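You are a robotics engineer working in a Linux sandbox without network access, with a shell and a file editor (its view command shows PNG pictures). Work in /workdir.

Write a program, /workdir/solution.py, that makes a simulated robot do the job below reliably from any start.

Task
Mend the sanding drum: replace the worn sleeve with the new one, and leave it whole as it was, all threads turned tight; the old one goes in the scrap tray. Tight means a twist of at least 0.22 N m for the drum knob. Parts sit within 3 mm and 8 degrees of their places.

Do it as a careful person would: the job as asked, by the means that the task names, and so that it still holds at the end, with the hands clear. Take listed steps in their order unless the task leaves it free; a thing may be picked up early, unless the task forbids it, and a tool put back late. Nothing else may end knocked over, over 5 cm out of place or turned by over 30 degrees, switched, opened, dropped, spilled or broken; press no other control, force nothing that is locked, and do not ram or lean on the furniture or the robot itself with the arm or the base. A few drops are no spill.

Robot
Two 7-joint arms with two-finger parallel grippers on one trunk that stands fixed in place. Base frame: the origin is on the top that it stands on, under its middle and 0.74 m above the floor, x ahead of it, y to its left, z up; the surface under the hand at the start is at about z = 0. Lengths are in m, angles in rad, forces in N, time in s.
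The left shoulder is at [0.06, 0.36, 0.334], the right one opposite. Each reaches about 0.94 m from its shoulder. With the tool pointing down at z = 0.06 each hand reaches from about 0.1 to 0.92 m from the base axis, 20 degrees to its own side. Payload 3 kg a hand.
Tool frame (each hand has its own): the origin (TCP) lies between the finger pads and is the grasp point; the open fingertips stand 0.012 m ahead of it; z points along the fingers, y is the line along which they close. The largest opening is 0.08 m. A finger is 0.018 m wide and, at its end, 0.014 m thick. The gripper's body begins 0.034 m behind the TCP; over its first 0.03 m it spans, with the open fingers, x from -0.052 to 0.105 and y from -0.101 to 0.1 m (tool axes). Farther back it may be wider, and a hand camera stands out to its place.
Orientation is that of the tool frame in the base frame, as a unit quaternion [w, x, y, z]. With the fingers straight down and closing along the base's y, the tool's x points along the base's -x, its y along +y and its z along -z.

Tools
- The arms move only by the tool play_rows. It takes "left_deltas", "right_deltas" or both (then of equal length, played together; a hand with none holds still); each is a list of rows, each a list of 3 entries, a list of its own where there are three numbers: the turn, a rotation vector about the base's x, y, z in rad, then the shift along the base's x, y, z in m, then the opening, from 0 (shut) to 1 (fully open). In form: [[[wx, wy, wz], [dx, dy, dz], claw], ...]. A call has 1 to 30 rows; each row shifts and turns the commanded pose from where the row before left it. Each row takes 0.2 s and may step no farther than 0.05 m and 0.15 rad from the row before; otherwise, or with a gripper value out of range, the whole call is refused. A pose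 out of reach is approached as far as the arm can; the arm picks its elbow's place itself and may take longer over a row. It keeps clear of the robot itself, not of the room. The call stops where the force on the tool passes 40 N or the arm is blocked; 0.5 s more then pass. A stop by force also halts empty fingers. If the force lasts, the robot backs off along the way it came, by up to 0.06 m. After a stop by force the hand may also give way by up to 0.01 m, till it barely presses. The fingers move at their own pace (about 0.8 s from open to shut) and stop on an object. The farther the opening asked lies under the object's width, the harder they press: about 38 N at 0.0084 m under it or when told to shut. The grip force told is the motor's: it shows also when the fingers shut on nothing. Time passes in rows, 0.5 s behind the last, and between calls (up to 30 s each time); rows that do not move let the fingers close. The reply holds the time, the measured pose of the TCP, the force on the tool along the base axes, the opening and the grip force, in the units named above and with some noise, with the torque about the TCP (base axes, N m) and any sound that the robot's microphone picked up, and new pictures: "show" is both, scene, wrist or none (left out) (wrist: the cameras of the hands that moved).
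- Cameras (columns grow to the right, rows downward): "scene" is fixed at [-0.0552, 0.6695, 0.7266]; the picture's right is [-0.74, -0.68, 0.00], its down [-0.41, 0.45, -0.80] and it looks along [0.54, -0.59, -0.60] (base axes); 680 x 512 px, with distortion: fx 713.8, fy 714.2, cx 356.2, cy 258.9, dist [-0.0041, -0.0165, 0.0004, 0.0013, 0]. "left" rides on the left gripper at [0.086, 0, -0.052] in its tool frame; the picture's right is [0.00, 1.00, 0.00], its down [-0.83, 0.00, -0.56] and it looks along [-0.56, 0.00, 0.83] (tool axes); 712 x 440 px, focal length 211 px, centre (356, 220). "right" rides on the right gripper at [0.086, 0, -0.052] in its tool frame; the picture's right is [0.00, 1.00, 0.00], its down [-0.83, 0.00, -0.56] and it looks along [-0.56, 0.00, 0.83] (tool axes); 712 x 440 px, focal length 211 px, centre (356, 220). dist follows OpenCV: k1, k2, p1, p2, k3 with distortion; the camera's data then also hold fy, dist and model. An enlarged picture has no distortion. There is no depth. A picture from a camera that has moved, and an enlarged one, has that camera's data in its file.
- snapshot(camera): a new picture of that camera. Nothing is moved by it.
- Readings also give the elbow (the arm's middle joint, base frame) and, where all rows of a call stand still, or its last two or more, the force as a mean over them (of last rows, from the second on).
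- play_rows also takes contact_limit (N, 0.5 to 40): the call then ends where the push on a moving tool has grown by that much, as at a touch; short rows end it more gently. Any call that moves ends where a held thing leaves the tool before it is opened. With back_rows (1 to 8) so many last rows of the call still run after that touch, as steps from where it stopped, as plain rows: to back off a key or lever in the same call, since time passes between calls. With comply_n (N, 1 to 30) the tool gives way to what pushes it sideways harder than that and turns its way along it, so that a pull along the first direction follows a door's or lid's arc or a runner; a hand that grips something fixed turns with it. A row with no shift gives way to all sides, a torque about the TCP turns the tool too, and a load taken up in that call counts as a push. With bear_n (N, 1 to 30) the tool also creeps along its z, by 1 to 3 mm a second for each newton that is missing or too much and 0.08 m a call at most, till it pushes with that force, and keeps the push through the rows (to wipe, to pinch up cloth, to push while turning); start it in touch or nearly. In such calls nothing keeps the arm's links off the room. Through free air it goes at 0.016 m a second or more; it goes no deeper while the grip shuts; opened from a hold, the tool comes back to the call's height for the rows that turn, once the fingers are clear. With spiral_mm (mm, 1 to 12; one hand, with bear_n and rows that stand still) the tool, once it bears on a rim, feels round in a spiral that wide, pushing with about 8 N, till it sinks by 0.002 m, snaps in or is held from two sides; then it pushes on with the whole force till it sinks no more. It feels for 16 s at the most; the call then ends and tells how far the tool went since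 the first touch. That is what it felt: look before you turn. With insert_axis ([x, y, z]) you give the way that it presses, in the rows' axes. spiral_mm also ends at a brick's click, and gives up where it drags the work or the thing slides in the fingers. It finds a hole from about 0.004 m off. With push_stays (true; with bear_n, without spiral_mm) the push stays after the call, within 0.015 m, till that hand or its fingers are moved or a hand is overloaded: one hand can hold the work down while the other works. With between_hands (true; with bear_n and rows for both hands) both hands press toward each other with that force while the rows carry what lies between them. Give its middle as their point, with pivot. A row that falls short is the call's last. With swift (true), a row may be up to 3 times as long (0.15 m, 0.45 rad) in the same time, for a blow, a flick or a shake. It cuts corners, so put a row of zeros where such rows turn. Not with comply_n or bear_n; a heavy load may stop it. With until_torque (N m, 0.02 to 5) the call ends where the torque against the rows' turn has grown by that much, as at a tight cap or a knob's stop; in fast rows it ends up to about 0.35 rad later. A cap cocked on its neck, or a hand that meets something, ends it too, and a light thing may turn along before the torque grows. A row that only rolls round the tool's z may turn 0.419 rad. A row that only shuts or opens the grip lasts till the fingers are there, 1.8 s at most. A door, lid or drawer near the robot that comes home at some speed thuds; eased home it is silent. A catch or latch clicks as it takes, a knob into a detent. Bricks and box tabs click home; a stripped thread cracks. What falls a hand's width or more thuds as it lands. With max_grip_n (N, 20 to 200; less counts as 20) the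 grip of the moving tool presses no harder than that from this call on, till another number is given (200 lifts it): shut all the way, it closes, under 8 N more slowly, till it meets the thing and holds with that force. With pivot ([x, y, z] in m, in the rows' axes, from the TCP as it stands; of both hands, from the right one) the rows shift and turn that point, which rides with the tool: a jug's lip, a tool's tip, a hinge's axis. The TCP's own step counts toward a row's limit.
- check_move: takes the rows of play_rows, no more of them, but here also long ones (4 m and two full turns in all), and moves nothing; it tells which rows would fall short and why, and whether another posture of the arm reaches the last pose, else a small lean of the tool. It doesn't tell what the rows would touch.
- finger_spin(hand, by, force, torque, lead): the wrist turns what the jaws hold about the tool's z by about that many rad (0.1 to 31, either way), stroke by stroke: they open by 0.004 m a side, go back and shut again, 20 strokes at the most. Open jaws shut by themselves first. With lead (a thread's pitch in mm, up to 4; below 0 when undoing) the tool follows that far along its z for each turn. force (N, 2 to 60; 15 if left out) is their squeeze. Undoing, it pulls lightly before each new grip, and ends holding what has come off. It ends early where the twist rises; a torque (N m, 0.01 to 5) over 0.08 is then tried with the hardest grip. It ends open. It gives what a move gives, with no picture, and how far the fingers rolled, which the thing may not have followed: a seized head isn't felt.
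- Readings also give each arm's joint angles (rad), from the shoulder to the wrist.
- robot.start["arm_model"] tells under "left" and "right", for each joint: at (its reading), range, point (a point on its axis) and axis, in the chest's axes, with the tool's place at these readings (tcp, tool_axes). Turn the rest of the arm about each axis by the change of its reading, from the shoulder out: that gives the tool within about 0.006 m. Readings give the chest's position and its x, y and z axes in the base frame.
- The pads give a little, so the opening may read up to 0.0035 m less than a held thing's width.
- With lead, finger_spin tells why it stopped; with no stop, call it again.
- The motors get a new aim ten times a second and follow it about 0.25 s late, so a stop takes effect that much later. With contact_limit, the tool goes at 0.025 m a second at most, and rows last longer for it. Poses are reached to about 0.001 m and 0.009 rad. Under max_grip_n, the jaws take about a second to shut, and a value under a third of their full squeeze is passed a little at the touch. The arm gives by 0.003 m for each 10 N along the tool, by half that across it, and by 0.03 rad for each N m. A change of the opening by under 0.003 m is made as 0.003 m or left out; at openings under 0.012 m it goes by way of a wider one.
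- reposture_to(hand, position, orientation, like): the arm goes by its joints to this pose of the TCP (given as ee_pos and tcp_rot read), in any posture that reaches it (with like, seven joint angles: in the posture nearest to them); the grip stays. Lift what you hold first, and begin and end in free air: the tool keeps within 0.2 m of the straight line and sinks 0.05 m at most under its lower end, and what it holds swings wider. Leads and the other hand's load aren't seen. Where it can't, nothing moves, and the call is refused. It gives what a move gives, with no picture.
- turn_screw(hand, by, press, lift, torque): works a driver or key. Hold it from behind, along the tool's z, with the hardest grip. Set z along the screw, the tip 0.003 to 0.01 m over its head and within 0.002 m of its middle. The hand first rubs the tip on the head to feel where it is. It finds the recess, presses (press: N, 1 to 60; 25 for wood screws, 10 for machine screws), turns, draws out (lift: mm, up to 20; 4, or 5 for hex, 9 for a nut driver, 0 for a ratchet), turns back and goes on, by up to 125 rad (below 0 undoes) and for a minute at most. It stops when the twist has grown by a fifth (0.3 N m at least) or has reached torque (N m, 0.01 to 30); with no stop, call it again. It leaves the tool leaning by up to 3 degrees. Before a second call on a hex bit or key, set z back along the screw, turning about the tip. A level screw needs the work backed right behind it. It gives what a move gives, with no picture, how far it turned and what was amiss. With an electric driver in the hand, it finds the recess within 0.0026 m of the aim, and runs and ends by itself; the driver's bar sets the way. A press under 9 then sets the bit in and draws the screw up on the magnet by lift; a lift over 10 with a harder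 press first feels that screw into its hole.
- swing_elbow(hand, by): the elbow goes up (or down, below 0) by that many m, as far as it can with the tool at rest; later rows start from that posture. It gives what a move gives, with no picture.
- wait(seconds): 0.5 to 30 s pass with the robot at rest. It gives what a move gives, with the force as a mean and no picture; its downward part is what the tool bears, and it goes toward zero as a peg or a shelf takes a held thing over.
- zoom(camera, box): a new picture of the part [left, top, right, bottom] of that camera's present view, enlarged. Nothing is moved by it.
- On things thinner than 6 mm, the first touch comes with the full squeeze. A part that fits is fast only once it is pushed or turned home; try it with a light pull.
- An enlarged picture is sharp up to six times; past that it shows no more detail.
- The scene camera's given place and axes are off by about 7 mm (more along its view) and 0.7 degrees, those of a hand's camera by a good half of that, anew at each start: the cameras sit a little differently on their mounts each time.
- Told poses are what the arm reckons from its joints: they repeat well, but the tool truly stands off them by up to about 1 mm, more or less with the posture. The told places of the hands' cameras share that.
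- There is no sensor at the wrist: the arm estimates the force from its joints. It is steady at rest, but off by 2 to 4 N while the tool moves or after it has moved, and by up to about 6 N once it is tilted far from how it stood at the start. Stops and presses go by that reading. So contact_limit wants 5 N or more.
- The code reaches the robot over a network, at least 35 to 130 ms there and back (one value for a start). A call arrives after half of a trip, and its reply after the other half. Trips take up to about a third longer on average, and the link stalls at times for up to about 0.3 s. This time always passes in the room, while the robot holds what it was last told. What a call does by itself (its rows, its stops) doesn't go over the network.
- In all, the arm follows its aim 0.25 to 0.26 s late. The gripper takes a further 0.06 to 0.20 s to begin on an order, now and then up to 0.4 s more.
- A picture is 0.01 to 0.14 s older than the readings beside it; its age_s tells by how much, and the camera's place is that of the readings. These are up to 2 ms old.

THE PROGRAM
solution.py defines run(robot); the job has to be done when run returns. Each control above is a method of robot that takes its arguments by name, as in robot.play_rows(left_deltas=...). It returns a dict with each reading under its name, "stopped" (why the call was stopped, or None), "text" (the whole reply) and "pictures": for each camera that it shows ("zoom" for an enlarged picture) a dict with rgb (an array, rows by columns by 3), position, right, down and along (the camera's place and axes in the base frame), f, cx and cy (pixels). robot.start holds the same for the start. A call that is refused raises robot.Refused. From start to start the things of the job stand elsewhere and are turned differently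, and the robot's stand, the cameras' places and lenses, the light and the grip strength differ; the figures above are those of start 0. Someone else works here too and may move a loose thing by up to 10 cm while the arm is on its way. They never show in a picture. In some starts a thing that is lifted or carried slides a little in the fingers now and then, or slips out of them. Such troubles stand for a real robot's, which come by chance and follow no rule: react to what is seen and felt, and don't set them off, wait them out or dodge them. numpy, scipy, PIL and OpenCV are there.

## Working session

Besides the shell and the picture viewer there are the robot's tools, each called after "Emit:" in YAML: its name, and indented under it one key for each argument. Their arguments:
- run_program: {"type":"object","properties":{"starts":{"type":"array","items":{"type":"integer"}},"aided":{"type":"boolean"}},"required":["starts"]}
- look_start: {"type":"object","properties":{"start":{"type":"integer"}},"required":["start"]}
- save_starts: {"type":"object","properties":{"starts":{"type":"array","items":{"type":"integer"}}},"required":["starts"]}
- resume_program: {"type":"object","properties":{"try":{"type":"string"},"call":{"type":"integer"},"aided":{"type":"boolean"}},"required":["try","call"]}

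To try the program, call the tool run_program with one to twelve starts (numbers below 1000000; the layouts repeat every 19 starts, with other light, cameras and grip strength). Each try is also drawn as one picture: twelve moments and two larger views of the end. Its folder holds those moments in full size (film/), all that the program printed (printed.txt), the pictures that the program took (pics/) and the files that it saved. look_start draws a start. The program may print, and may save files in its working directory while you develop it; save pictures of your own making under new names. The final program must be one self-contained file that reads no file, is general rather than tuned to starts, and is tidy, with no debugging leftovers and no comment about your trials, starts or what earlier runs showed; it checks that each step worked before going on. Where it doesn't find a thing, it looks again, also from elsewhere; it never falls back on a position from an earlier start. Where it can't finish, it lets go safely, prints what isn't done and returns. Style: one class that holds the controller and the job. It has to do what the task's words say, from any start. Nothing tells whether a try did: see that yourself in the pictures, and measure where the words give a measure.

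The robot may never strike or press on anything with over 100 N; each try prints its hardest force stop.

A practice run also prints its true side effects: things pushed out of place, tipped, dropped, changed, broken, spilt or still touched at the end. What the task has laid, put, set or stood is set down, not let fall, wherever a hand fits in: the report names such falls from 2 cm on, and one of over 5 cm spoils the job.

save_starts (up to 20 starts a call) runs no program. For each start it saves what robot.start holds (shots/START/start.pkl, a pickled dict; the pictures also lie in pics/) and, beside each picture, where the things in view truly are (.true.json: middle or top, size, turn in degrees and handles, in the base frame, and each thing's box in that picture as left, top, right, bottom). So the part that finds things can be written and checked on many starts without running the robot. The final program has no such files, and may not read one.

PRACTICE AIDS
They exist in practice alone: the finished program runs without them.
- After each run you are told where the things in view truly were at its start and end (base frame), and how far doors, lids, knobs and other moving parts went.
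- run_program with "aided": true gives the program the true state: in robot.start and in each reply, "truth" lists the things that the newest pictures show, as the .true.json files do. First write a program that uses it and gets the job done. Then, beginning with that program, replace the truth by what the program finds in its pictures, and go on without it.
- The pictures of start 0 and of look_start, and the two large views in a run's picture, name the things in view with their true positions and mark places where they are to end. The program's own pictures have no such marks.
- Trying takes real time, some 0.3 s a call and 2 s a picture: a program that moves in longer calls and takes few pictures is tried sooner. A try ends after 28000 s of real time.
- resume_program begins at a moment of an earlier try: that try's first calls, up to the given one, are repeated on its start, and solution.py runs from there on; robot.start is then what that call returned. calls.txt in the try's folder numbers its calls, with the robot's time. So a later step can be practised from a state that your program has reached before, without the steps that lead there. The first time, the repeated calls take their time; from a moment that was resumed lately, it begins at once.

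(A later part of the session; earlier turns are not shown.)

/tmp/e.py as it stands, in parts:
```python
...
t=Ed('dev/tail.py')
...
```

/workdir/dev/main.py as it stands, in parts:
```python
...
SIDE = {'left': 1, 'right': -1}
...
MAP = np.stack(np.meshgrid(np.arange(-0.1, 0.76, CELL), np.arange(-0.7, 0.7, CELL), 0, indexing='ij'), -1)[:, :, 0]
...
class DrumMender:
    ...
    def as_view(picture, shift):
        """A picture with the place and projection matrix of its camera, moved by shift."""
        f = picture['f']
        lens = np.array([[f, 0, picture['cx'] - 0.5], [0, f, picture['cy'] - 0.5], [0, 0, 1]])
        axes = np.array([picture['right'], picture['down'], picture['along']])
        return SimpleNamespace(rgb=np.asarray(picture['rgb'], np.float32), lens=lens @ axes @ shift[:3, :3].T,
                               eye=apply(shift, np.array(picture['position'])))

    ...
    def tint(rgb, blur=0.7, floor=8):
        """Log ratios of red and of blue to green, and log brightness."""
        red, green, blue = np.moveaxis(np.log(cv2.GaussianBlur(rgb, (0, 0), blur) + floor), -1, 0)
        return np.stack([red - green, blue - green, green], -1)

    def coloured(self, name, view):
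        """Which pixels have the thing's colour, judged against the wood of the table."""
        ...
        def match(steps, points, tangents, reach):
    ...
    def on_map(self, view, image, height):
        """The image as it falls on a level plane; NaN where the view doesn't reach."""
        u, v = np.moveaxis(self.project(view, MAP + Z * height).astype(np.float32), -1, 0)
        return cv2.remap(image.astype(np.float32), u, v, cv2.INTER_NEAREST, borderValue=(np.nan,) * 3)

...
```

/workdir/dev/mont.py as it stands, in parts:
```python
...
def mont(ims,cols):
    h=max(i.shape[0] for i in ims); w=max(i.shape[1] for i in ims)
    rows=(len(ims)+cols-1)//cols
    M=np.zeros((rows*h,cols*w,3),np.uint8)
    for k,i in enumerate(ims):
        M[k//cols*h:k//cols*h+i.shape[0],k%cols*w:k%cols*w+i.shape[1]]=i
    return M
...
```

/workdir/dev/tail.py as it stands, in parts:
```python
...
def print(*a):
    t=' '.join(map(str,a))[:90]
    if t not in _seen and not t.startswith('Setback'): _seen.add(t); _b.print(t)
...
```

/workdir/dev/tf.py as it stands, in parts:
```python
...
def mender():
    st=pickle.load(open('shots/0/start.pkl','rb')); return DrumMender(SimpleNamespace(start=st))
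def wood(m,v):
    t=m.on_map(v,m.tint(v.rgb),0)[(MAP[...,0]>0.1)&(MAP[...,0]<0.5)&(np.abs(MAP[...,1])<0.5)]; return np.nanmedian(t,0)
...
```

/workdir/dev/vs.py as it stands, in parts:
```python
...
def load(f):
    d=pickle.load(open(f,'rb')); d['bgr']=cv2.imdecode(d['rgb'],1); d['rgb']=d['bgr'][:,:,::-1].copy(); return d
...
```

```bash
cd /workdir; python3 dev/t5.py grasp | cut -c1-150
```

```text
===== 0 new sleeve 1.5707963267948966
{'new sleeve': ([0.451, -0.013, 0.022], 1.57, [-0.33, -0.94]), 'spindle': ([0.337, 0.106, 0.1], 0.0, [0.0, 0.0])}
left 168 feasible 0 unreached 45 min 103.5
  gap -0.012 [ 0.64 -0.01  0.08] [0.225 0.1   0.153] lean 0.32 yaw -1.91 108.7
  gap -0.013 [ 0.64 -0.01  0.08] [0.225 0.1   0.153] lean 0.39 yaw -1.91 109.7
  gap -0.015 [ 0.64 -0.01  0.08] [0.225 0.1   0.153] lean 0.27 yaw -1.91 109.2
right 168 feasible 0 unreached 53 min 103.6
  gap -0.012 [ 0.64 -0.01  0.08] [0.225 0.1   0.153] lean 0.32 yaw -1.91 112.2
  gap -0.012 [ 0.64 -0.01  0.08] [0.225 0.1   0.153] lean 0.39 yaw 1.23 114.1
  gap -0.013 [ 0.64 -0.01  0.08] [0.225 0.1   0.153] lean 0.32 yaw 1.23 111.7
===== 0 knob 3.141592653589793
{'knob': ([0.409, 0.073, 0.019], 3.14, [-0.0, 0.0]), 'clamp disc': ([0.337, 0.106, 0.132], 0.0, [0.0, 0.0]), 'worn sleeve': ([0.337, 0.106, 0.09], 0.0
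left 504 feasible 0 unreached 107 min 104.5
  gap -0.001 [ 0.64 -0.01  0.08] [0.225 0.1   0.153] lean 0.0 yaw 2.84 108.8
  gap -0.002 [0.34 0.11 0.09] [0.021 0.021 0.038] lean 0.1 yaw 0.48 109.7
  gap -0.002 [0.34 0.11 0.13] [0.022 0.022 0.004] lean 0.0 yaw 3.1 111.6
right 504 feasible 0 unreached 110 min 104.4
  gap -0.001 [ 0.64 -0.01  0.08] [0.225 0.1   0.153] lean 0.0 yaw 2.84 107.1
  gap -0.002 [0.34 0.11 0.09] [0.021 0.021 0.038] lean 0.1 yaw 0.48 109.1
  gap -0.002 [0.34 0.11 0.13] [0.022 0.022 0.004] lean 0.0 yaw 3.1 110.0
===== 0 clamp disc 0
{'clamp disc': ([0.346, -0.107, 0.008], 0.0, [0.0, 0.0]), 'worn sleeve': ([0.337, 0.106, 0.09], 0.0, [0.0, 0.0]), 'spindle': ([0.337, 0.106, 0.1], 0.0
left 504 feasible 0 unreached 104 min 104.8
  gap -0.0 [ 0.39 -0.14  0.  ] [0.075 0.004 0.035] lean 0.3 yaw -2.33 109.9
  gap -0.001 [ 0.39 -0.14  0.  ] [0.075 0.004 0.035] lean 0.2 yaw -2.33 108.2
  gap -0.001 [ 0.39 -0.14  0.  ] [0.075 0.004 0.035] lean 0.1 yaw -2.33 107.3
right 504 feasible 0 unreached 115 min 105.5
  gap -0.0 [ 0.39 -0.14  0.  ] [0.075 0.004 0.035] lean 0.3 yaw -2.33 115.7
  gap -0.001 [ 0.39 -0.14  0.  ] [0.075 0.004 0.035] lean 0.2 yaw -2.33 113.7
  gap -0.001 [ 0.39 -0.14  0.  ] [0.075 0.004 0.035] lean 0.1 yaw 0.81 113.7
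===== 0 clamp disc 0
{'clamp disc': ([0.345, -0.109, 0.008], 0.0, [0.0, 0.0]), 'worn sleeve': ([0.337, 0.106, 0.09], 0.0, [0.0, 0.0]), 'spindle': ([0.337, 0.106, 0.1], 0.0
left 504 feasible 0 unreached 107 min 104.7
  gap -0.001 [ 0.39 -0.14  0.  ] [0.075 0.004 0.035] lean 0.6 yaw -0.67 109.0
  gap -0.002 [ 0.33 -0.07  0.  ] [0.004 0.06  0.035] lean 0.5 yaw -0.67 108.3
  gap -0.002 [ 0.33 -0.07  0.  ] [0.004 0.06  0.035] lean 0.4 yaw -0.67 107.8
right 504 feasible 0 unreached 115 min 105.7
  gap -0.001 [ 0.39 -0.14  0.  ] [0.075 0.004 0.035] lean 0.6 yaw -0.67 109.2
  gap -0.002 [ 0.33 -0.07  0.  ] [0.004 0.06  0.035] lean 0.5 yaw -0.67 108.4
  gap -0.002 [ 0.33 -0.07  0.  ] [0.004 0.06  0.035] lean 0.4 yaw 2.47 110.1
===== 0 knob 1.57
{'knob': ([0.401, 0.144, 0.031], 1.57, [-0.92, 0.4]), 'clamp disc': ([0.337, 0.106, 0.132], 0.0, [0.0, 0.0]), 'worn sleeve': ([0.337, 0.106, 0.09], 0.
left 606 feasible 6 unreached 174 min 7.8
  gap 0.005 [0.41 0.14 0.03] [0.009 0.009 0.012] lean 1.12 yaw -1.47 109.4
  gap 0.004 [0.34 0.11 0.  ] [0.085 0.055 0.012] lean 1.22 yaw -1.47 110.1
  gap 0.003 [0.34 0.11 0.  ] [0.085 0.055 0.012] lean 1.02 yaw 1.67 109.6
right 606 feasible 6 unreached 167 min 7.6
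  gap 0.003 [0.34 0.11 0.  ] [0.085 0.055 0.012] lean 1.02 yaw 1.67 109.7
  gap 0.003 [0.41 0.14 0.03] [0.009 0.009 0.012] lean 0.92 yaw 1.67 8.8
  gap 0.002 [0.41 0.14 0.03] [0.009 0.009 0.012] lean 0.82 yaw 1.67 8.1
===== 4 knob 3.141592653589793
{'knob': ([0.179, 0.273, 0.019], 3.14, [-0.0, 0.0]), 'clamp disc': ([0.274, 0.143, 0.132], 0.0, [0.0, 0.0]), 'worn sleeve': ([0.274, 0.143, 0.09], 0.0
left 504 feasible 0 unreached 457 min 108.7
  gap 0.001 [0.27 0.14 0.  ] [0.085 0.055 0.012] lean 1.0 yaw 3.1 112.1
  gap -0.001 [0.27 0.14 0.09] [0.021 0.021 0.038] lean 1.0 yaw 2.84 112.7
  gap -0.003 [0.27 0.14 0.  ] [0.085 0.055 0.012] lean 0.8 yaw 2.84 111.5
right 504 feasible 0 unreached 133 min 104.6
  gap 0.001 [0.27 0.14 0.  ] [0.085 0.055 0.012] lean 1.0 yaw 3.1 111.7
  gap -0.001 [0.27 0.14 0.09] [0.021 0.021 0.038] lean 1.0 yaw 2.84 115.5
  gap -0.001 [0.06 0.36 0.  ] [0.112 0.112 0.42 ] lean 0.4 yaw 2.58 107.5
===== 4 new sleeve 1.5707963267948966
{'new sleeve': ([0.037, 0.158, 0.022], 1.57, [0.52, 0.85]), 'spindle': ([0.274, 0.143, 0.1], 0.0, [0.0, 0.0])}
left 168 feasible 0 unreached 125 min 106.6
  gap -0.0 [0.06 0.36 0.  ] [0.112 0.112 0.42 ] lean 0.25 yaw -2.12 109.8
  gap -0.007 [0.06 0.36 0.  ] [0.112 0.112 0.42 ] lean 0.27 yaw -2.12 109.4
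  gap -0.012 [0.06 0.36 0.  ] [0.112 0.112 0.42 ] lean 0.3 yaw -2.12 108.1
right 168 feasible 0 unreached 23 min 106.0
  gap 0.003 [0. 0. 0.] [0.07 0.07 0.11] lean 0.27 yaw -2.12 108.3
  gap 0.0 [0.06 0.36 0.  ] [0.112 0.112 0.42 ] lean 0.32 yaw -2.12 109.5
  gap -0.0 [0. 0. 0.] [0.07 0.07 0.11] lean 0.25 yaw -2.12 110.0
===== 4 knob 1.57
{'knob': ([0.298, -0.036, 0.019], 1.57, [-0.14, -0.99]), 'clamp disc': ([0.274, 0.143, 0.132], 0.0, [0.0, 0.0]), 'worn sleeve': ([0.274, 0.143, 0.09],
left 606 feasible 19 unreached 126 min 4.8
  gap 0.002 [ 0.3  -0.03  0.02] [0.009 0.009 0.012] lean 0.22 yaw 2.49 6.1
  gap 0.002 [ 0.3  -0.03  0.02] [0.009 0.009 0.012] lean 0.15 yaw 2.49 5.1
  gap 0.002 [ 0.3  -0.03  0.02] [0.009 0.009 0.012] lean 0.15 yaw -0.65 5.9
right 606 feasible 15 unreached 171 min 6.2
  gap 0.002 [ 0.3  -0.03  0.02] [0.009 0.009 0.012] lean 0.22 yaw 2.49 8.5
  gap 0.001 [ 0.3  -0.03  0.02] [0.009 0.009 0.012] lean 0.13 yaw 2.49 10.1
  gap 0.001 [ 0.3  -0.03  0.02] [0.009 0.009 0.012] lean 0.3 yaw -0.67 6.2
===== 4 new sleeve 1.5707963267948966
{'new sleeve': ([0.198, 0.287, 0.022], 1.57, [-0.52, -0.85]), 'spindle': ([0.274, 0.143, 0.1], 0.0, [0.0, 0.0])}
left 168 feasible 0 unreached 150 min 108.5
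  gap -0.027 [0.06 0.36 0.  ] [0.112 0.112 0.42 ] lean 1.02 yaw 1.02 110.3
  gap -0.029 [0.06 0.36 0.  ] [0.112 0.112 0.42 ] lean 1.02 yaw -2.12 110.3
  gap -0.03 [0.06 0.36 0.  ] [0.112 0.112 0.42 ] lean 0.92 yaw 1.02 110.3
right 168 feasible 0 unreached 52 min 105.6
  gap -0.039 [0.06 0.36 0.  ] [0.112 0.112 0.42 ] lean 0.55 yaw 1.02 109.1
  gap -0.041 [0.06 0.36 0.  ] [0.112 0.112 0.42 ] lean 0.55 yaw -2.12 109.7
  gap -0.041 [0.06 0.36 0.  ] [0.112 0.112 0.42 ] lean 0.47 yaw 1.02 109.6
===== 4 clamp disc 0
{'clamp disc': ([0.17, 0.254, 0.005], 0.0, [0.0, 0.0]), 'worn sleeve': ([0.274, 0.143, 0.09], 0.0, [0.0, 0.0]), 'spindle': ([0.274, 0.143, 0.1], 0.0, 
left 504 feasible 0 unreached 444 min 110.0
  gap -0.003 [0.27 0.14 0.  ] [0.085 0.055 0.012] lean 0.9 yaw 1.72 111.9
  gap -0.004 [0.27 0.14 0.  ] [0.085 0.055 0.012] lean 0.9 yaw 3.03 114.6
  gap -0.006 [0.27 0.14 0.09] [0.021 0.021 0.038] lean 0.9 yaw 2.77 113.4
right 504 feasible 0 unreached 126 min 105.3
  gap 0.001 [0.27 0.14 0.  ] [0.085 0.055 0.012] lean 0.6 yaw 1.99 110.9
  gap 0.001 [0.27 0.14 0.  ] [0.085 0.055 0.012] lean 0.6 yaw 2.77 108.8
  gap -0.002 [0.06 0.36 0.  ] [0.112 0.112 0.42 ] lean 0.3 yaw 2.25 108.4
===== 7 knob 1.57
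{'knob': ([0.235, -0.062, 0.031], 1.57, [1.0, -0.08]), 'clamp disc': ([0.274, 0.002, 0.132], 0.0, [0.0, 0.0]), 'worn sleeve': ([0.274, 0.002, 0.09], 0
left 606 feasible 8 unreached 97 min 8.4
  gap 0.005 [ 0.23 -0.06  0.03] [0.009 0.009 0.012] lean 1.12 yaw 2.0 108.1
  gap 0.005 [ 0.23 -0.06  0.03] [0.009 0.009 0.012] lean 0.69 yaw 2.0 108.6
  gap 0.005 [ 0.23 -0.06  0.03] [0.009 0.009 0.012] lean 0.9 yaw 2.02 106.5
right 606 feasible 8 unreached 105 min 8.8
  gap 0.005 [ 0.23 -0.06  0.03] [0.009 0.009 0.012] lean 0.69 yaw 2.0 108.7
  gap 0.005 [ 0.23 -0.06  0.03] [0.009 0.009 0.012] lean 1.12 yaw 2.0 108.5
  gap 0.005 [ 0.23 -0.06  0.03] [0.009 0.009 0.012] lean 0.9 yaw 2.02 106.8
===== 12 knob 3.141592653589793
{'knob': ([0.101, 0.019, 0.019], 3.14, [0.0, 0.0]), 'clamp disc': ([0.235, 0.035, 0.132], 0.0, [0.0, 0.0]), 'worn sleeve': ([0.235, 0.035, 0.09], 0.0,
left 504 feasible 0 unreached 121 min 105.8
  gap -0.004 [0. 0. 0.] [0.07 0.07 0.11] lean 0.4 yaw -2.87 111.4
  gap -0.004 [0. 0. 0.] [0.07 0.07 0.11] lean 0.5 yaw -2.61 112.7
  gap -0.004 [0.24 0.04 0.13] [0.022 0.022 0.004] lean 0.5 yaw -2.87 113.2
right 504 feasible 0 unreached 113 min 105.7
  gap -0.004 [0. 0. 0.] [0.07 0.07 0.11] lean 0.4 yaw -2.87 110.6
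  gap -0.004 [0. 0. 0.] [0.07 0.07 0.11] lean 0.5 yaw -2.61 112.2
  gap -0.004 [0.24 0.04 0.13] [0.022 0.022 0.004] lean 0.5 yaw -2.87 112.9
===== 12 new sleeve 1.5707963267948966
{'new sleeve': ([0.076, 0.108, 0.022], 1.57, [0.87, -0.5]), 'spindle': ([0.235, 0.035, 0.1], 0.0, [0.0, 0.0])}
left 168 feasible 0 unreached 85 min 106.8
  gap -0.01 [0.24 0.04 0.  ] [0.085 0.055 0.012] lean 0.64 yaw 2.62 114.5
  gap -0.013 [0. 0. 0.] [0.07 0.07 0.11] lean 0.55 yaw 2.62 112.6
  gap -0.014 [0. 0. 0.] [0.07 0.07 0.11] lean 0.64 yaw -0.53 113.9
right 168 feasible 0 unreached 39 min 106.1
  gap -0.01 [0.24 0.04 0.  ] [0.085 0.055 0.012] lean 0.64 yaw 2.62 113.9
  gap -0.013 [0. 0. 0.] [0.07 0.07 0.11] lean 0.55 yaw 2.62 111.8
  gap -0.014 [0. 0. 0.] [0.07 0.07 0.11] lean 0.92 yaw 2.62 112.1
===== 12 knob 1.57
{'knob': ([0.045, -0.112, 0.019], 1.57, [-0.27, -0.96]), 'clamp disc': ([0.235, 0.035, 0.132], 0.0, [0.0, 0.0]), 'worn sleeve': ([0.235, 0.035, 0.09],
left 606 feasible 0 unreached 101 min 106.6
  gap 0.007 [ 0.06 -0.36  0.  ] [0.112 0.112 0.42 ] lean 0.25 yaw 1.83 108.6
  gap 0.007 [0. 0. 0.] [0.07 0.07 0.11] lean 0.22 yaw 1.83 108.5
  gap 0.006 [0. 0. 0.] [0.07 0.07 0.11] lean 0.0 yaw 1.82 106.6
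right 606 feasible 0 unreached 390 min 107.1
  gap 0.0 [ 0.05 -0.11  0.02] [0.009 0.009 0.012] lean 0.2 yaw 2.34 110.5
  gap -0.001 [ 0.05 -0.11  0.02] [0.009 0.009 0.012] lean 0.25 yaw 2.35 108.9
  gap -0.001 [ 0.05 -0.11  0.02] [0.009 0.009 0.012] lean 0.34 yaw 2.35 107.4
```

```bash
cd /workdir; grep -E "sight|SETBACK|STEP|cal " runs/034_start3027/log.txt | head -60 | cut -c1-190; echo; grep -E "sight|SETBACK|STEP|cal " runs/034_start3030/log.txt | head -24 | cut -c1-190
```

```text
0 STEP survey ('left',) real 0
21 sight 1 knob  2 0.81  ([0.2758, -0.041, 0.1514], 0.8) d [-0.2 -1.  -3.1] err [-2.8  2.   2.6] truetilt 0
21 sight 2 knob  1 0.82  ([0.2756, -0.041, 0.152], 0.5) d [ -0.4  -1.  -16.5] err [-2.6  2.   2. ] truetilt 0
26 sight 3 knob  1 0.87  ([0.2723, -0.0458, 0.1517], 0.8) d [-3.4 -4.9 -0.2] err [-2.5  1.5  2.3] truetilt 0
28 sight 4 knob  1 0.84  ([0.2727, -0.046, 0.1519], 1.3) d [-2.9 -5.  -0. ] err [-2.3  1.9  2.1] truetilt 0
33 sight 5 knob  1 0.84  ([0.2769, -0.0434, 0.1509], 0.4) d [ 1.2 -2.5 -1.1] err [-3.   2.5  3.1] truetilt 0
35 sight 6 knob  1 0.93  ([0.2763, -0.0443, 0.1517], 0.4) d [ 0.6 -3.4 -0.3] err [-2.7  2.2  2.3] truetilt 0
38 sight 7 knob  1 0.00 FAIL ([0.2758, -0.0405, 0.1513], 0.3) d [ 0.1  0.4 -0.6] err [-3.2  1.8  2.7] truetilt 0
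38 SETBACK RuntimeError('the knob went out of sight') 0
50 sight 8 knob  2 0.82  ([0.2757, -0.0411, 0.1516], 0.8) d [-0.3 -1.1 -2.9] err [-2.7  1.9  2.4] truetilt 0
50 sight 9 knob  1 0.81  ([0.2757, -0.0411, 0.1519], 0.6) d [ -0.3  -1.1 -16.6] err [-2.7  1.9  2.1] truetilt 0
56 sight 10 knob  1 0.89  ([0.2721, -0.0462, 0.1519], 0.5) d [-3.6 -5.   0.3] err [-2.9  1.6  2.1] truetilt 0
58 sight 11 knob  1 0.83  ([0.2728, -0.0462, 0.1518], 1.1) d [-2.9 -5.   0.2] err [-2.3  2.1  2.2] truetilt 0
62 sight 12 knob  1 0.84  ([0.2751, -0.0459, 0.1509], 0.7) d [-0.5 -4.8 -0.7] err [-2.9  2.2  3.1] truetilt 0
64 sight 13 knob  1 0.92  ([0.2762, -0.0443, 0.1519], 0.5) d [ 0.5 -3.1  0.3] err [-2.7  2.2  2.1] truetilt 0
68 sight 14 knob  1 0.00 FAIL ([0.2754, -0.0402, 0.1515], 0.3) d [-0.3  0.9 -0.1] err [-3.   2.2  2.5] truetilt 0
68 SETBACK RuntimeError('the knob went out of sight') 1
81 sight 15 knob  2 0.79  ([0.2766, -0.0414, 0.1506], 0.9) d [ 4.6 -1.4 -3.9] err [-3.1  2.5  3.4] truetilt 0
81 sight 16 knob  1 0.79  ([0.2761, -0.0417, 0.1515], 0.8) d [  4.1  -1.7 -17. ] err [-2.7  2.1  2.5] truetilt 0
86 sight 17 knob  1 0.89  ([0.2724, -0.0459, 0.152], 1.0) d [-3.7 -4.3  0.5] err [-2.5  1.7  2. ] truetilt 0
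88 sight 18 knob  1 0.83  ([0.2723, -0.0461, 0.1517], 1.3) d [-3.8 -4.4  0.2] err [-2.6  1.8  2.3] truetilt 0
93 sight 19 knob  1 0.83  ([0.2769, -0.0435, 0.1508], 0.6) d [ 0.8 -1.9 -0.8] err [-3.1  2.5  3.2] truetilt 0
95 sight 20 knob  1 0.92  ([0.2761, -0.0442, 0.1519], 0.6) d [-0.1 -2.6  0.4] err [-2.5  2.1  2.1] truetilt 0
99 sight 21 knob  1 0.00 FAIL ([0.2755, -0.0404, 0.1516], 0.3) d [-0.6  1.3  0.1] err [-3.   2.   2.5] truetilt 0
99 SETBACK RuntimeError('the knob went out of sight') 2
104 SETBACK RuntimeError('there is no clear way') 3
120 sight 22 knob  2 0.81  ([0.2759, -0.0406, 0.1516], 0.7) d [-0.1 -0.6 -2.9] err [-2.8  2.5  2.4] truetilt 0
120 sight 23 knob  1 0.80  ([0.2757, -0.0406, 0.1521], 0.7) d [ -0.3  -0.6 -16.4] err [-2.6  2.4  1.9] truetilt 0
125 sight 24 knob  1 0.89  ([0.274, -0.0458, 0.1523], 0.6) d [-1.8 -5.3  0.7] err [-2.4  1.8  1.7] truetilt 0
128 sight 25 knob  1 0.82  ([0.2726, -0.0458, 0.1519], 1.2) d [-3.2 -5.3  0.3] err [-2.2  1.8  2.1] truetilt 0
132 sight 26 knob  1 0.84  ([0.2768, -0.0436, 0.1506], 0.5) d [ 0.9 -3.1 -1. ] err [-3.   2.3  3.4] truetilt 0
135 sight 27 knob  1 0.93  ([0.2762, -0.0444, 0.1521], 0.5) d [ 0.3 -3.8  0.5] err [-2.7  2.2  2. ] truetilt 0
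138 sight 28 knob  1 0.00 FAIL ([0.2761, -0.041, 0.1517], 0.4) d [ 0.2 -0.5  0.1] err [-3.   2.1  2.3] truetilt 0
138 SETBACK RuntimeError('the knob went out of sight') 4
152 sight 29 knob  2 0.80  ([0.2762, -0.041, 0.1508], 0.5) d [ 4.2  3.  -3.7] err [-3.2  2.   3.2] truetilt 0
152 sight 30 knob  1 0.81  ([0.2758, -0.041, 0.1518], 0.6) d [  3.8   3.  -16.7] err [-2.8  2.   2.2] truetilt 0
158 sight 31 knob  1 0.88  ([0.2721, -0.0461, 0.1518], 1.0) d [-3.7 -5.1  0. ] err [-2.8  1.6  2.2] truetilt 0
161 sight 32 knob  1 0.84  ([0.2741, -0.0459, 0.1515], 0.8) d [-1.7 -4.9 -0.3] err [-2.5  1.8  2.5] truetilt 0
163 sight 33 knob  1 0.83  ([0.2751, -0.046, 0.1507], 0.7) d [-0.7 -5.  -1.1] err [-2.9  2.2  3.3] truetilt 0
166 sight 34 knob  1 0.92  ([0.2761, -0.0444, 0.1517], 0.3) d [ 0.4 -3.4 -0.1] err [-2.7  2.1  2.3] truetilt 0
169 sight 35 knob  1 0.00 FAIL ([0.2754, -0.0404, 0.1516], 0.3) d [-0.4  0.6 -0.2] err [-2.9  2.   2.5] truetilt 0
169 SETBACK RuntimeError('the knob went out of sight') 5
184 sight 36 knob  2 0.81  ([0.2758, -0.0407, 0.1514], 0.7) d [-0.2 -0.7 -3.1] err [-2.8  2.3  2.6] truetilt 0
184 sight 37 knob  1 0.81  ([0.2754, -0.0407, 0.1523], 0.6) d [ -0.6  -0.7 -16.2] err [-2.4  2.3  1.7] truetilt 0
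189 sight 38 knob  1 0.89  ([0.2721, -0.0459, 0.1522], 0.9) d [-3.7 -5.2  0.8] err [-2.6  1.4  1.8] truetilt 0
192 sight 39 knob  1 0.82  ([0.2726, -0.0457, 0.1519], 1.2) d [-3.2 -5.   0.5] err [-2.2  1.7  2.1] truetilt 0
198 sight 40 knob  1 0.84  ([0.2766, -0.0425, 0.1507], 0.5) d [ 0.9 -1.8 -0.7] err [-2.9  2.3  3.3] truetilt 0
201 sight 41 knob  1 0.90  ([0.2747, -0.0457, 0.1519], 0.5) d [-1.1 -5.   0.5] err [-2.7  1.8  2.1] truetilt 0
205 sight 42 knob  1 0.00 FAIL ([0.2766, -0.0417, 0.152], 0.9) d [ 0.8 -1.   0.6] err [-3.1  2.3  2. ] truetilt 0
205 SETBACK RuntimeError('the knob went out of sight') 6
217 sight 43 knob  2 0.80  ([0.2763, -0.0414, 0.1515], 0.8) d [ 0.3 -1.4 -3. ] err [-2.8  2.4  2.5] truetilt 0
217 sight 44 knob  1 0.79  ([0.2763, -0.0414, 0.1518], 0.8) d [  0.3  -1.4 -16.7] err [-2.7  2.4  2.2] truetilt 0
222 sight 45 knob  1 0.88  ([0.2721, -0.046, 0.1522], 1.1) d [-4.2 -4.5  0.8] err [-2.7  1.5  1.8] truetilt 0
224 sight 46 knob  1 0.82  ([0.2726, -0.046, 0.1519], 1.2) d [-3.7 -4.5  0.4] err [-2.3  1.9  2.1] truetilt 0
229 sight 47 knob  1 0.84  ([0.2752, -0.0459, 0.1508], 0.8) d [-1.1 -4.5 -0.7] err [-2.8  2.3  3.2] truetilt 0
234 sight 48 knob  1 0.92  ([0.2763, -0.0443, 0.152], 0.5) d [-0.1 -2.9  0.5] err [-2.7  2.2  2. ] truetilt 0
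237 sight 49 knob  1 0.00 FAIL ([0.2754, -0.0403, 0.1515], 0.3) d [-1.   1.1  0. ] err [-2.9  2.1  2.5] truetilt 0
237 SETBACK RuntimeError('the knob went out of sight') 7
249 sight 50 knob  2 0.86  ([0.2755, -0.0404, 0.1515], 0.6) d [-0.5 -0.4 -3. ] err [-3.1  1.9  2.5] truetilt 0
249 sight 51 knob  1 0.85  ([0.2754, -0.0404, 0.1519], 0.6) d [ -0.6  -0.4 -16.6] err [-3.   1.9  2.1] truetilt 0

0 STEP survey ('left',) real 0
23 sight 1 knob  2 0.82  ([0.2425, -0.0005, 0.1479], 0.7) d [ 6.5 -0.5 -6.6] err [ 2.5 -1.5  6.1] truetilt 0
23 sight 2 knob  1 0.83  ([0.2425, -0.0003, 0.1486], 0.7) d [  6.5  -0.3 -19.9] err [ 2.5 -1.3  5.4] truetilt 0
29 sight 3 knob  1 0.93  ([0.2441, 0.0026, 0.1493], 0.2) d [1.6 2.9 0.7] err [ 0.4 -1.7  4.7] truetilt 0
31 sight 4 knob  1 0.82  ([0.2451, 0.0028, 0.1493], 1.5) d [2.6 3.1 0.7] err [ 1.3 -1.3  4.7] truetilt 0
34 sight 5 knob  1 0.84  ([0.2424, 0.002, 0.148], 1.0) d [-0.1  2.3 -0.6] err [ 2.1 -1.8  6. ] truetilt 0
37 sight 6 knob  1 0.92  ([0.2423, 0.0014, 0.1495], 0.2) d [-0.3  1.7  0.9] err [ 1.6 -2.2  4.5] truetilt 0
40 sight 7 knob  1 0.00 FAIL ([0.2422, -0.0001, 0.1502], 0.5) d [-0.3  0.2  1.6] err [ 2.7 -1.3  3.8] truetilt 0
40 SETBACK RuntimeError('the knob went out of sight') 0
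50 sight 8 knob  2 0.81  ([0.2427, -0.0005, 0.1481], 0.8) d [ 6.7 -0.5 -6.4] err [ 2.3 -1.5  5.9] truetilt 0
50 sight 9 knob  1 0.83  ([0.2425, -0.0005, 0.1487], 0.8) d [  6.5  -0.5 -19.8] err [ 2.5 -1.5  5.3] truetilt 0
56 sight 10 knob  1 0.93  ([0.2443, 0.0025, 0.1498], 0.0) d [1.8 3.  1.1] err [ 0.5 -1.6  4.2] truetilt 0
58 sight 11 knob  1 0.83  ([0.2448, 0.0023, 0.1494], 1.4) d [2.2 2.8 0.7] err [ 0.7 -1.2  4.6] truetilt 0
62 sight 12 knob  1 0.83  ([0.2426, 0.002, 0.1482], 1.0) d [ 0.   2.5 -0.5] err [ 2.  -1.7  5.8] truetilt 0
64 sight 13 knob  1 0.93  ([0.2424, 0.0017, 0.1494], 0.3) d [-0.2  2.2  0.7] err [ 1.8 -2.   4.7] truetilt 0
67 sight 14 knob  1 0.85  ([0.2423, 0.0, 0.15], 0.6) d [-0.2  0.5  1.3] err [ 2.2 -1.8  4. ] truetilt 0
70 sight 15 knob  1 0.78  ([0.2426, -0.0007, 0.1488], 0.7) d [ 0.1 -0.2  0.1] err [ 2.6 -1.2  5.2] truetilt 0
70 sight 16 knob  1 0.79  ([0.2441, 0.0005, 0.1535], 0.8) d [1.6 1.  4.9] err [ 1.  -0.3  0.5] truetilt 0
70 cal left [-1.7  0.4 -4.9] [-5.5  0.   3. ]
70 STEP survey ('right',) real 80
100 sight 17 knob  2 0.82  ([0.2459, -0.0017, 0.1478], 0.8) d [ 5.9 -1.7 -6.7] err [-1.  -2.7  6.2] truetilt 0
100 sight 18 knob  1 0.40 FAIL ([0.2393, 0.0023, 0.161], 10.0) d [-0.7  2.3 -7.5] err [ 5.7  1.3 -7. ] truetilt 0
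103 sight 19 knob  1 0.91  ([0.245, -0.0018, 0.1499], 0.4) d [-1.  -0.   2.1] err [-0.5 -2.7  4.1] truetilt 0
105 sight 20 knob  1 0.82  ([0.2456, -0.002, 0.1481], 0.8) d [-0.4 -0.2  0.3] err [-1.1 -2.8  5.9] truetilt 0
```

```bash
cd /workdir; cat > dev/t6.py <<'E'
import sys; sys.path.insert(0,'dev'); from tf import *
m=mender(); ims=[]
for f in sys.argv[1:]:
    c=pickle.load(open(f,'rb')); rgb=cv2.imdecode(c['rgb'],1)[...,::-1].astype(np.float32); v=SimpleNamespace(rgb=rgb); m.wood['right']=c['wood']
    k=m.coloured(c['name'],v); t=m.tint(rgb)-c['wood']; h=rgb.shape[0]//2
    print(f,c['wood'].round(2),'centre patch',np.median(t[h-60:h+60,h-60:h+60].reshape(-1,3),0).round(2),np.median(rgb[h-60:h+60,h-60:h+60].reshape(-1,3),0))
    ims+=[cv2.resize(x,(300,300)) for x in (rgb[...,::-1].astype(np.uint8),np.dstack([k*255]*3).astype(np.uint8))]
cv2.imwrite('/tmp/m.png',mont(ims,4))
E
python3 dev/t6.py runs/034_start3027/s00[17].pkl runs/034_start3027/s014.pkl runs/034_start3030/s007.pkl runs/034_start3030/s018.pkl 2>&1 || ls runs/034_start3027/*.pkl | head
```

```text
runs/034_start3027/s007.pkl [ 0.27 -0.42  4.94] centre patch [ 0.15 -0.68  0.2 ] [251. 162.  47.]
runs/034_start3027/s014.pkl [ 0.27 -0.42  4.92] centre patch [ 0.11 -0.67  0.26] [252. 171.  50.]
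runs/034_start3030/s007.pkl [ 0.27 -0.46  4.81] centre patch [ 0.2  -0.32  0.29] [241. 155.  66.]
runs/034_start3030/s018.pkl [ 0.27 -0.44  4.93] centre patch [ 0.4  -0.86 -0.21] [193. 104.  24.]
```

View /tmp/m.png

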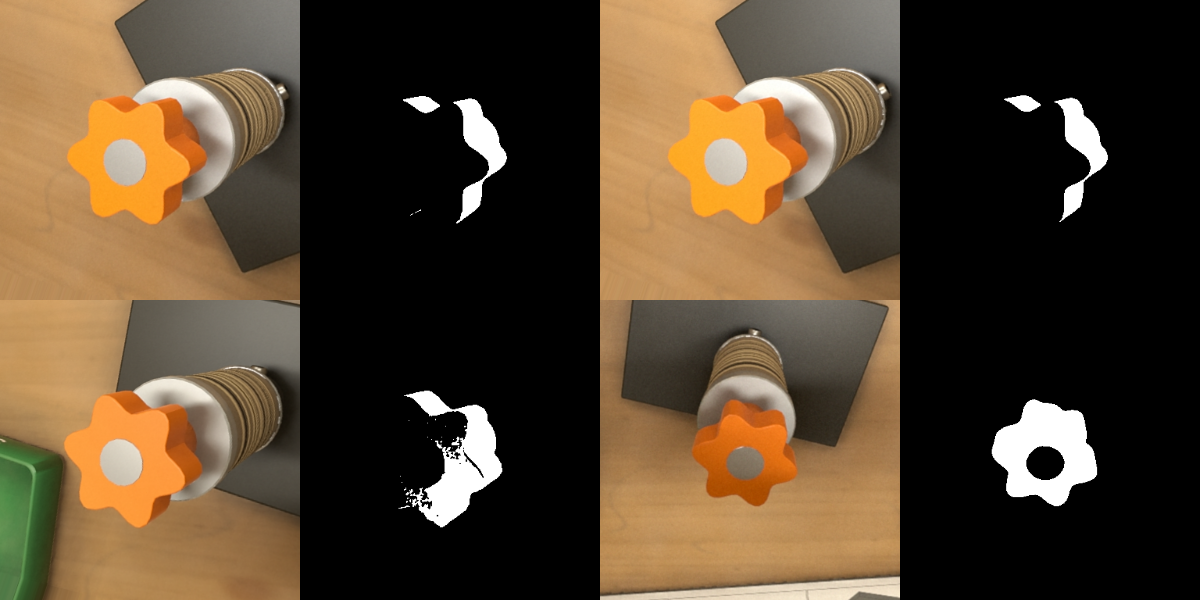

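```bash
cd /workdir; cat > dev/hue.py <<'E'
import sys; sys.path.insert(0,'dev'); from tf import *; import re,json
m=mender(); data=[]
for d in sorted(glob.glob('runs/02[0-9]*')+glob.glob('runs/03[0-46]*')):
    if not os.path.exists(d+'/log.txt'): continue
    W={}
    for h in SIDE:
        fs=[f for f in sorted(glob.glob(f'{d}/pics/*_{h}.png')) if '/000_' not in f][:3]; ts=[]
        for f in fs:
            j=json.load(open(f[:-3]+'json')); j=j.get('camera',j); j['rgb']=cv2.imread(f)[...,::-1].copy()
            v=m.as_view(j,np.eye(4)); ahead=(np.abs(MAP[...,0]-0.3)<0.2)&(np.abs(MAP[...,1])<0.5); ts.append(m.on_map(v,m.tint(v.rgb),0)[ahead])
        if ts: W[h]=np.nanmedian(np.vstack(ts),0)
    hand='left'
    for l in open(d+'/log.txt'):
        g=re.match(r'\d+   c \S+ ([lr]) ',l)
        if g: hand={'l':'left','r':'right'}[g.group(1)]
        g=re.match(r'\d+ sight (\d+) (knob|clamp disc|worn sleeve|new sleeve|spindle) (held)? \d+ (\d\.\d\d).*err \[(.*?)\]',l)
        if not g or hand not in W: continue
        err=np.array(g.group(5).split(),float); sc=float(g.group(4))
        if not(sc>0.7 and np.abs(err).max()<8 or sc==0 and np.abs(err).max()<5): continue
        f=f'{d}/s{int(g.group(1)):03d}.jpg'; im=cv2.imread(f)
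        if im is None: continue
        b,gr,r=im.transpose(2,0,1).astype(int); dots=(gr>200)&(r<110)&(b<110); dots[:22]=0
        if dots.sum()<20: continue
        area=np.zeros(dots.shape,np.uint8); cv2.fillConvexPoly(area,cv2.convexHull(np.argwhere(dots)[:,::-1].astype(np.int32)),1)
        area=(area>0)&~(cv2.dilate(dots.astype(np.uint8),np.ones((5,5)))>0)
        t=(m.tint(im[...,::-1].astype(np.float32))-W[hand])[area]
        if len(t)>50: data.append((f,g.group(2),bool(g.group(3)),t[np.random.default_rng(0).integers(0,len(t),400)]))
pickle.dump(data,open('/tmp/hue.pkl','wb')); print(len(data))
E
head -c 600 runs/034_start3027/pics/000_left.json; time python3 dev/hue.py
```

```text
{"position": [0.3023, 0.1317, 0.4138], "right": [-0.0002, 1.0, -0.0006], "down": [0.8259, 0.0006, 0.5638], "along": [0.5638, -0.0004, -0.8259], "f": 211.1, "cx": 356.0, "cy": 220.0, "age_s": 0.026}4291
real	0m38.968s
user	0m35.696s
sys	0m1.910s
```

```bash
cd /workdir; cat > dev/hue2.py <<'E'
import pickle,numpy as np,cv2,sys
D=pickle.load(open('/tmp/hue.pkl','rb'))
def masks(t):
    red,blue,light=t.T
    green, slate = (red < -0.42) & (blue < 0.15), (red < -0.27) & (blue > 0.33)
    grey = (red < -0.06) & (blue > 0.12) & ~green & ~slate
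    orange = (red > 0.2) & (red + 0.6 * blue < 0.33)
    o2=(red-0.5*blue>0.27)&(red + 0.6 * blue < 0.33)
    return {'knob':orange,'knob2':o2,'clamp disc':grey&(light>-0.55),'worn sleeve':(np.abs(red) < 0.14) & (np.abs(blue) < 0.25),'new sleeve':red + 0.6 * blue > 0.33,'spindle':light<-0.5}
for n in ('knob','clamp disc','worn sleeve','new sleeve','spindle'):
    L=[(f,h,masks(t)) for f,k,h,t in D if k==n]; print(n,len(L))
    for k in L[0][2]:
        s=np.array([m[k].mean() for _,_,m in L]); print('   ',k,np.percentile(s,[0,0.5,2,10,50,90,99,100]).round(2), [L[i][0][5:] for i in np.argsort(s)[:4]] if k.startswith(n) else '')
im=np.full((600,1200,3),255,np.uint8); col={'knob':(0,140,255),'clamp disc':(150,150,150),'worn sleeve':(0,120,0),'new sleeve':(0,0,200),'spindle':(0,0,0)}
for f,k,h,t in D:
    for r,b,l in t[:6]:
        cv2.circle(im,(int(250+r*300),int(250-b*200)),0,col[k]); cv2.circle(im,(int(850+r*300),int(150-l*200)),0,col[k])
for x in (250,850): cv2.line(im,(x,0),(x,600),(255,0,0))
cv2.line(im,(0,250),(600,250),(255,0,0)); cv2.line(im,(600,150),(1200,150),(255,0,0)); cv2.imwrite('/tmp/m.png',im)
E
python3 dev/hue2.py
```

```text
knob 2520
    knob [0.16 0.5  0.56 0.7  0.76 0.8  0.84 0.86] ['034_start3027/s014.jpg', '034_start3027/s049.jpg', '034_start3027/s035.jpg', '034_start3027/s028.jpg']
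    knob2 [0.2  0.51 0.56 0.71 0.8  0.85 0.92 0.95] ['021_start4/s002.jpg', '033_start3018/s031.jpg', '034_start3030/s010.jpg', '034_start3013/s076.jpg']
    clamp disc [0.   0.   0.   0.   0.1  0.17 0.23 0.28] 
    worn sleeve [0.   0.01 0.02 0.02 0.07 0.14 0.2  0.26] 
    new sleeve [0.   0.   0.   0.   0.   0.01 0.04 0.08] 
    spindle [0.   0.   0.   0.   0.16 0.64 0.89 0.95] 
clamp disc 655
    knob [0. 0. 0. 0. 0. 0. 0. 0.] 
    knob2 [0. 0. 0. 0. 0. 0. 0. 0.] 
    clamp disc [0.1  0.57 0.69 0.81 0.92 0.97 0.99 1.  ] ['034_start3027/s118.jpg', '020_start7/s035.jpg', '031_start3003/s051.jpg', '032_start3014/s030.jpg']
    worn sleeve [0.   0.   0.   0.   0.13 0.36 0.69 0.82] 
    new sleeve [0. 0. 0. 0. 0. 0. 0. 0.] 
    spindle [0.   0.   0.   0.   0.02 0.1  0.23 0.38] 
worn sleeve 377
    knob [0.   0.   0.   0.   0.   0.04 0.09 0.18] 
    knob2 [0.   0.   0.   0.   0.   0.1  0.21 0.27] 
    clamp disc [0.   0.   0.   0.   0.02 0.17 0.62 0.72] 
    worn sleeve [0.23 0.28 0.31 0.39 0.66 0.92 0.97 0.98] ['020_start7/s037.jpg', '021_start7/s036.jpg', '021_start7/s037.jpg', '032_start3014/s112.jpg']
    new sleeve [0.   0.   0.   0.   0.   0.01 0.03 0.04] 
    spindle [0.07 0.1  0.17 0.47 0.76 0.89 0.93 0.96] 
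new sleeve 623
    knob [0.   0.   0.   0.01 0.02 0.06 0.14 0.2 ] 
    knob2 [0.   0.   0.   0.01 0.02 0.08 0.17 0.23] 
    clamp disc [0.   0.   0.   0.   0.   0.04 0.19 0.49] 
    worn sleeve [0.   0.   0.   0.01 0.24 0.51 0.82 0.88] 
    new sleeve [0.   0.   0.01 0.26 0.62 0.95 0.97 0.98] ['022_start6/s042.jpg', '022_start6/s041.jpg', '021_start6/s041.jpg', '034_start3027/s093.jpg']
    spindle [0.18 0.25 0.33 0.71 0.95 0.99 1.   1.  ] 
spindle 116
    knob [0. 0. 0. 0. 0. 0. 0. 0.] 
    knob2 [0. 0. 0. 0. 0. 0. 0. 0.] 
    clamp disc [0.01 0.01 0.01 0.02 0.04 0.05 0.06 0.06] 
    worn sleeve [0.   0.   0.   0.   0.02 0.03 0.05 0.16] 
    new sleeve [0.   0.   0.   0.   0.   0.   0.01 0.01] 
    spindle [0.92 0.93 0.93 0.94 0.95 0.97 0.98 0.98] ['021_start12/s045.jpg', '031_start3002/s041.jpg', '032_start3021/s058.jpg', '030_start1/s041.jpg']
```

View /tmp/m.png

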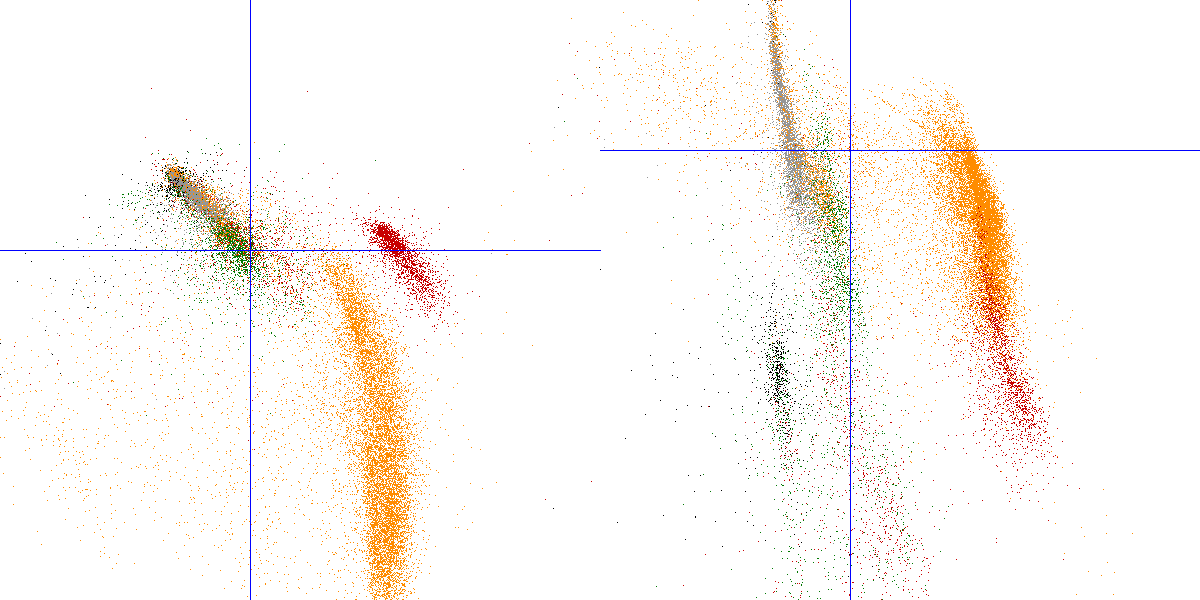

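```bash
cd /workdir; grep -E "sight (11[4-9]|12[0-3]) |disc was not|LOWER clamp" runs/034_start3027/log.txt | cut -c1-190; python3 dev/t6.py runs/034_start3027/s118.pkl; python3 -c "
import cv2,numpy as np
a=cv2.imread('/tmp/m.png')[:300,:600]; b=[cv2.resize(cv2.imread('runs/'+f),(300,300)) for f in ('020_start7/s035.jpg','031_start3003/s051.jpg')]
cv2.imwrite('/tmp/m.png',np.hstack([a]+b))"
```

```text
861 LOWER clamp disc drum [ 0.2722 -0.0446  0.1618] hold [-0.6 -0.6  9. ] [-0.02  0.   -1.  ]
910 sight 114 knob  12 0.80  ([0.3734, -0.1039, 0.0185], 0.6) d [-4.   0.4 -4. ] err [-1.4 -0.8  0.5] truetilt 0
917 sight 115 knob  1 0.85  ([0.3731, -0.1034, 0.0191], 0.6) d [-0.3  0.4  0.6] err [-0.5  1.1 -0.1] truetilt 0
924 sight 116 knob  1 0.84  ([0.3734, -0.1035, 0.0195], 0.8) d [ 0.3 -0.1  0.4] err [ 1.4  0.5 -0.5] truetilt 0
928 sight 117 knob  1 0.78  ([0.3737, -0.1036, 0.0193], 0.4) d [ 0.3 -0.  -0.2] err [ 1.7  0.5 -0.3] truetilt 0
937 sight 118 clamp disc  1 0.00 FAIL ([0.2723, -0.0432, 0.1325], 2.6) d [ 0.2  0.6 -0.3] err [ 0.3  0.2 -0.5] truetilt 0
945 sight 119 clamp disc  2 0.88  ([0.2724, -0.0429, 0.1339], 1.6) d [0.4 1.1 1.9] err [-0.4  0.2 -1.9] truetilt 0
945 sight 120 clamp disc  31 0.89  ([0.2721, -0.0428, 0.134], 1.4) d [  0.1   1.2 -15. ] err [-0.1  0.2 -2. ] truetilt 0
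945 SETBACK RuntimeError('the clamp disc was not where it was expected') 12
952 sight 121 clamp disc  1 0.92  ([0.2726, -0.0428, 0.1327], 0.7) d [ 0.5 -0.  -1.3] err [-0.5  0.3 -0.7] truetilt 0
958 sight 122 knob held 1 0.75  ([0.2733, -0.0427, 0.1766], 0.5) d [0.4 0.2 0.3] err [ 1.9 -0.  -0.6] truetilt 0
968 sight 123 knob  1 0.81  ([0.2743, -0.04, 0.1627], 0.9) d [-0.3 -1.  -0.4] err [ 0.9  0.9 -0.7] truetilt 0
runs/034_start3027/s118.pkl [ 0.27 -0.42  4.9 ] centre patch [-0.27  0.42  0.66] [254. 254. 254.]
```

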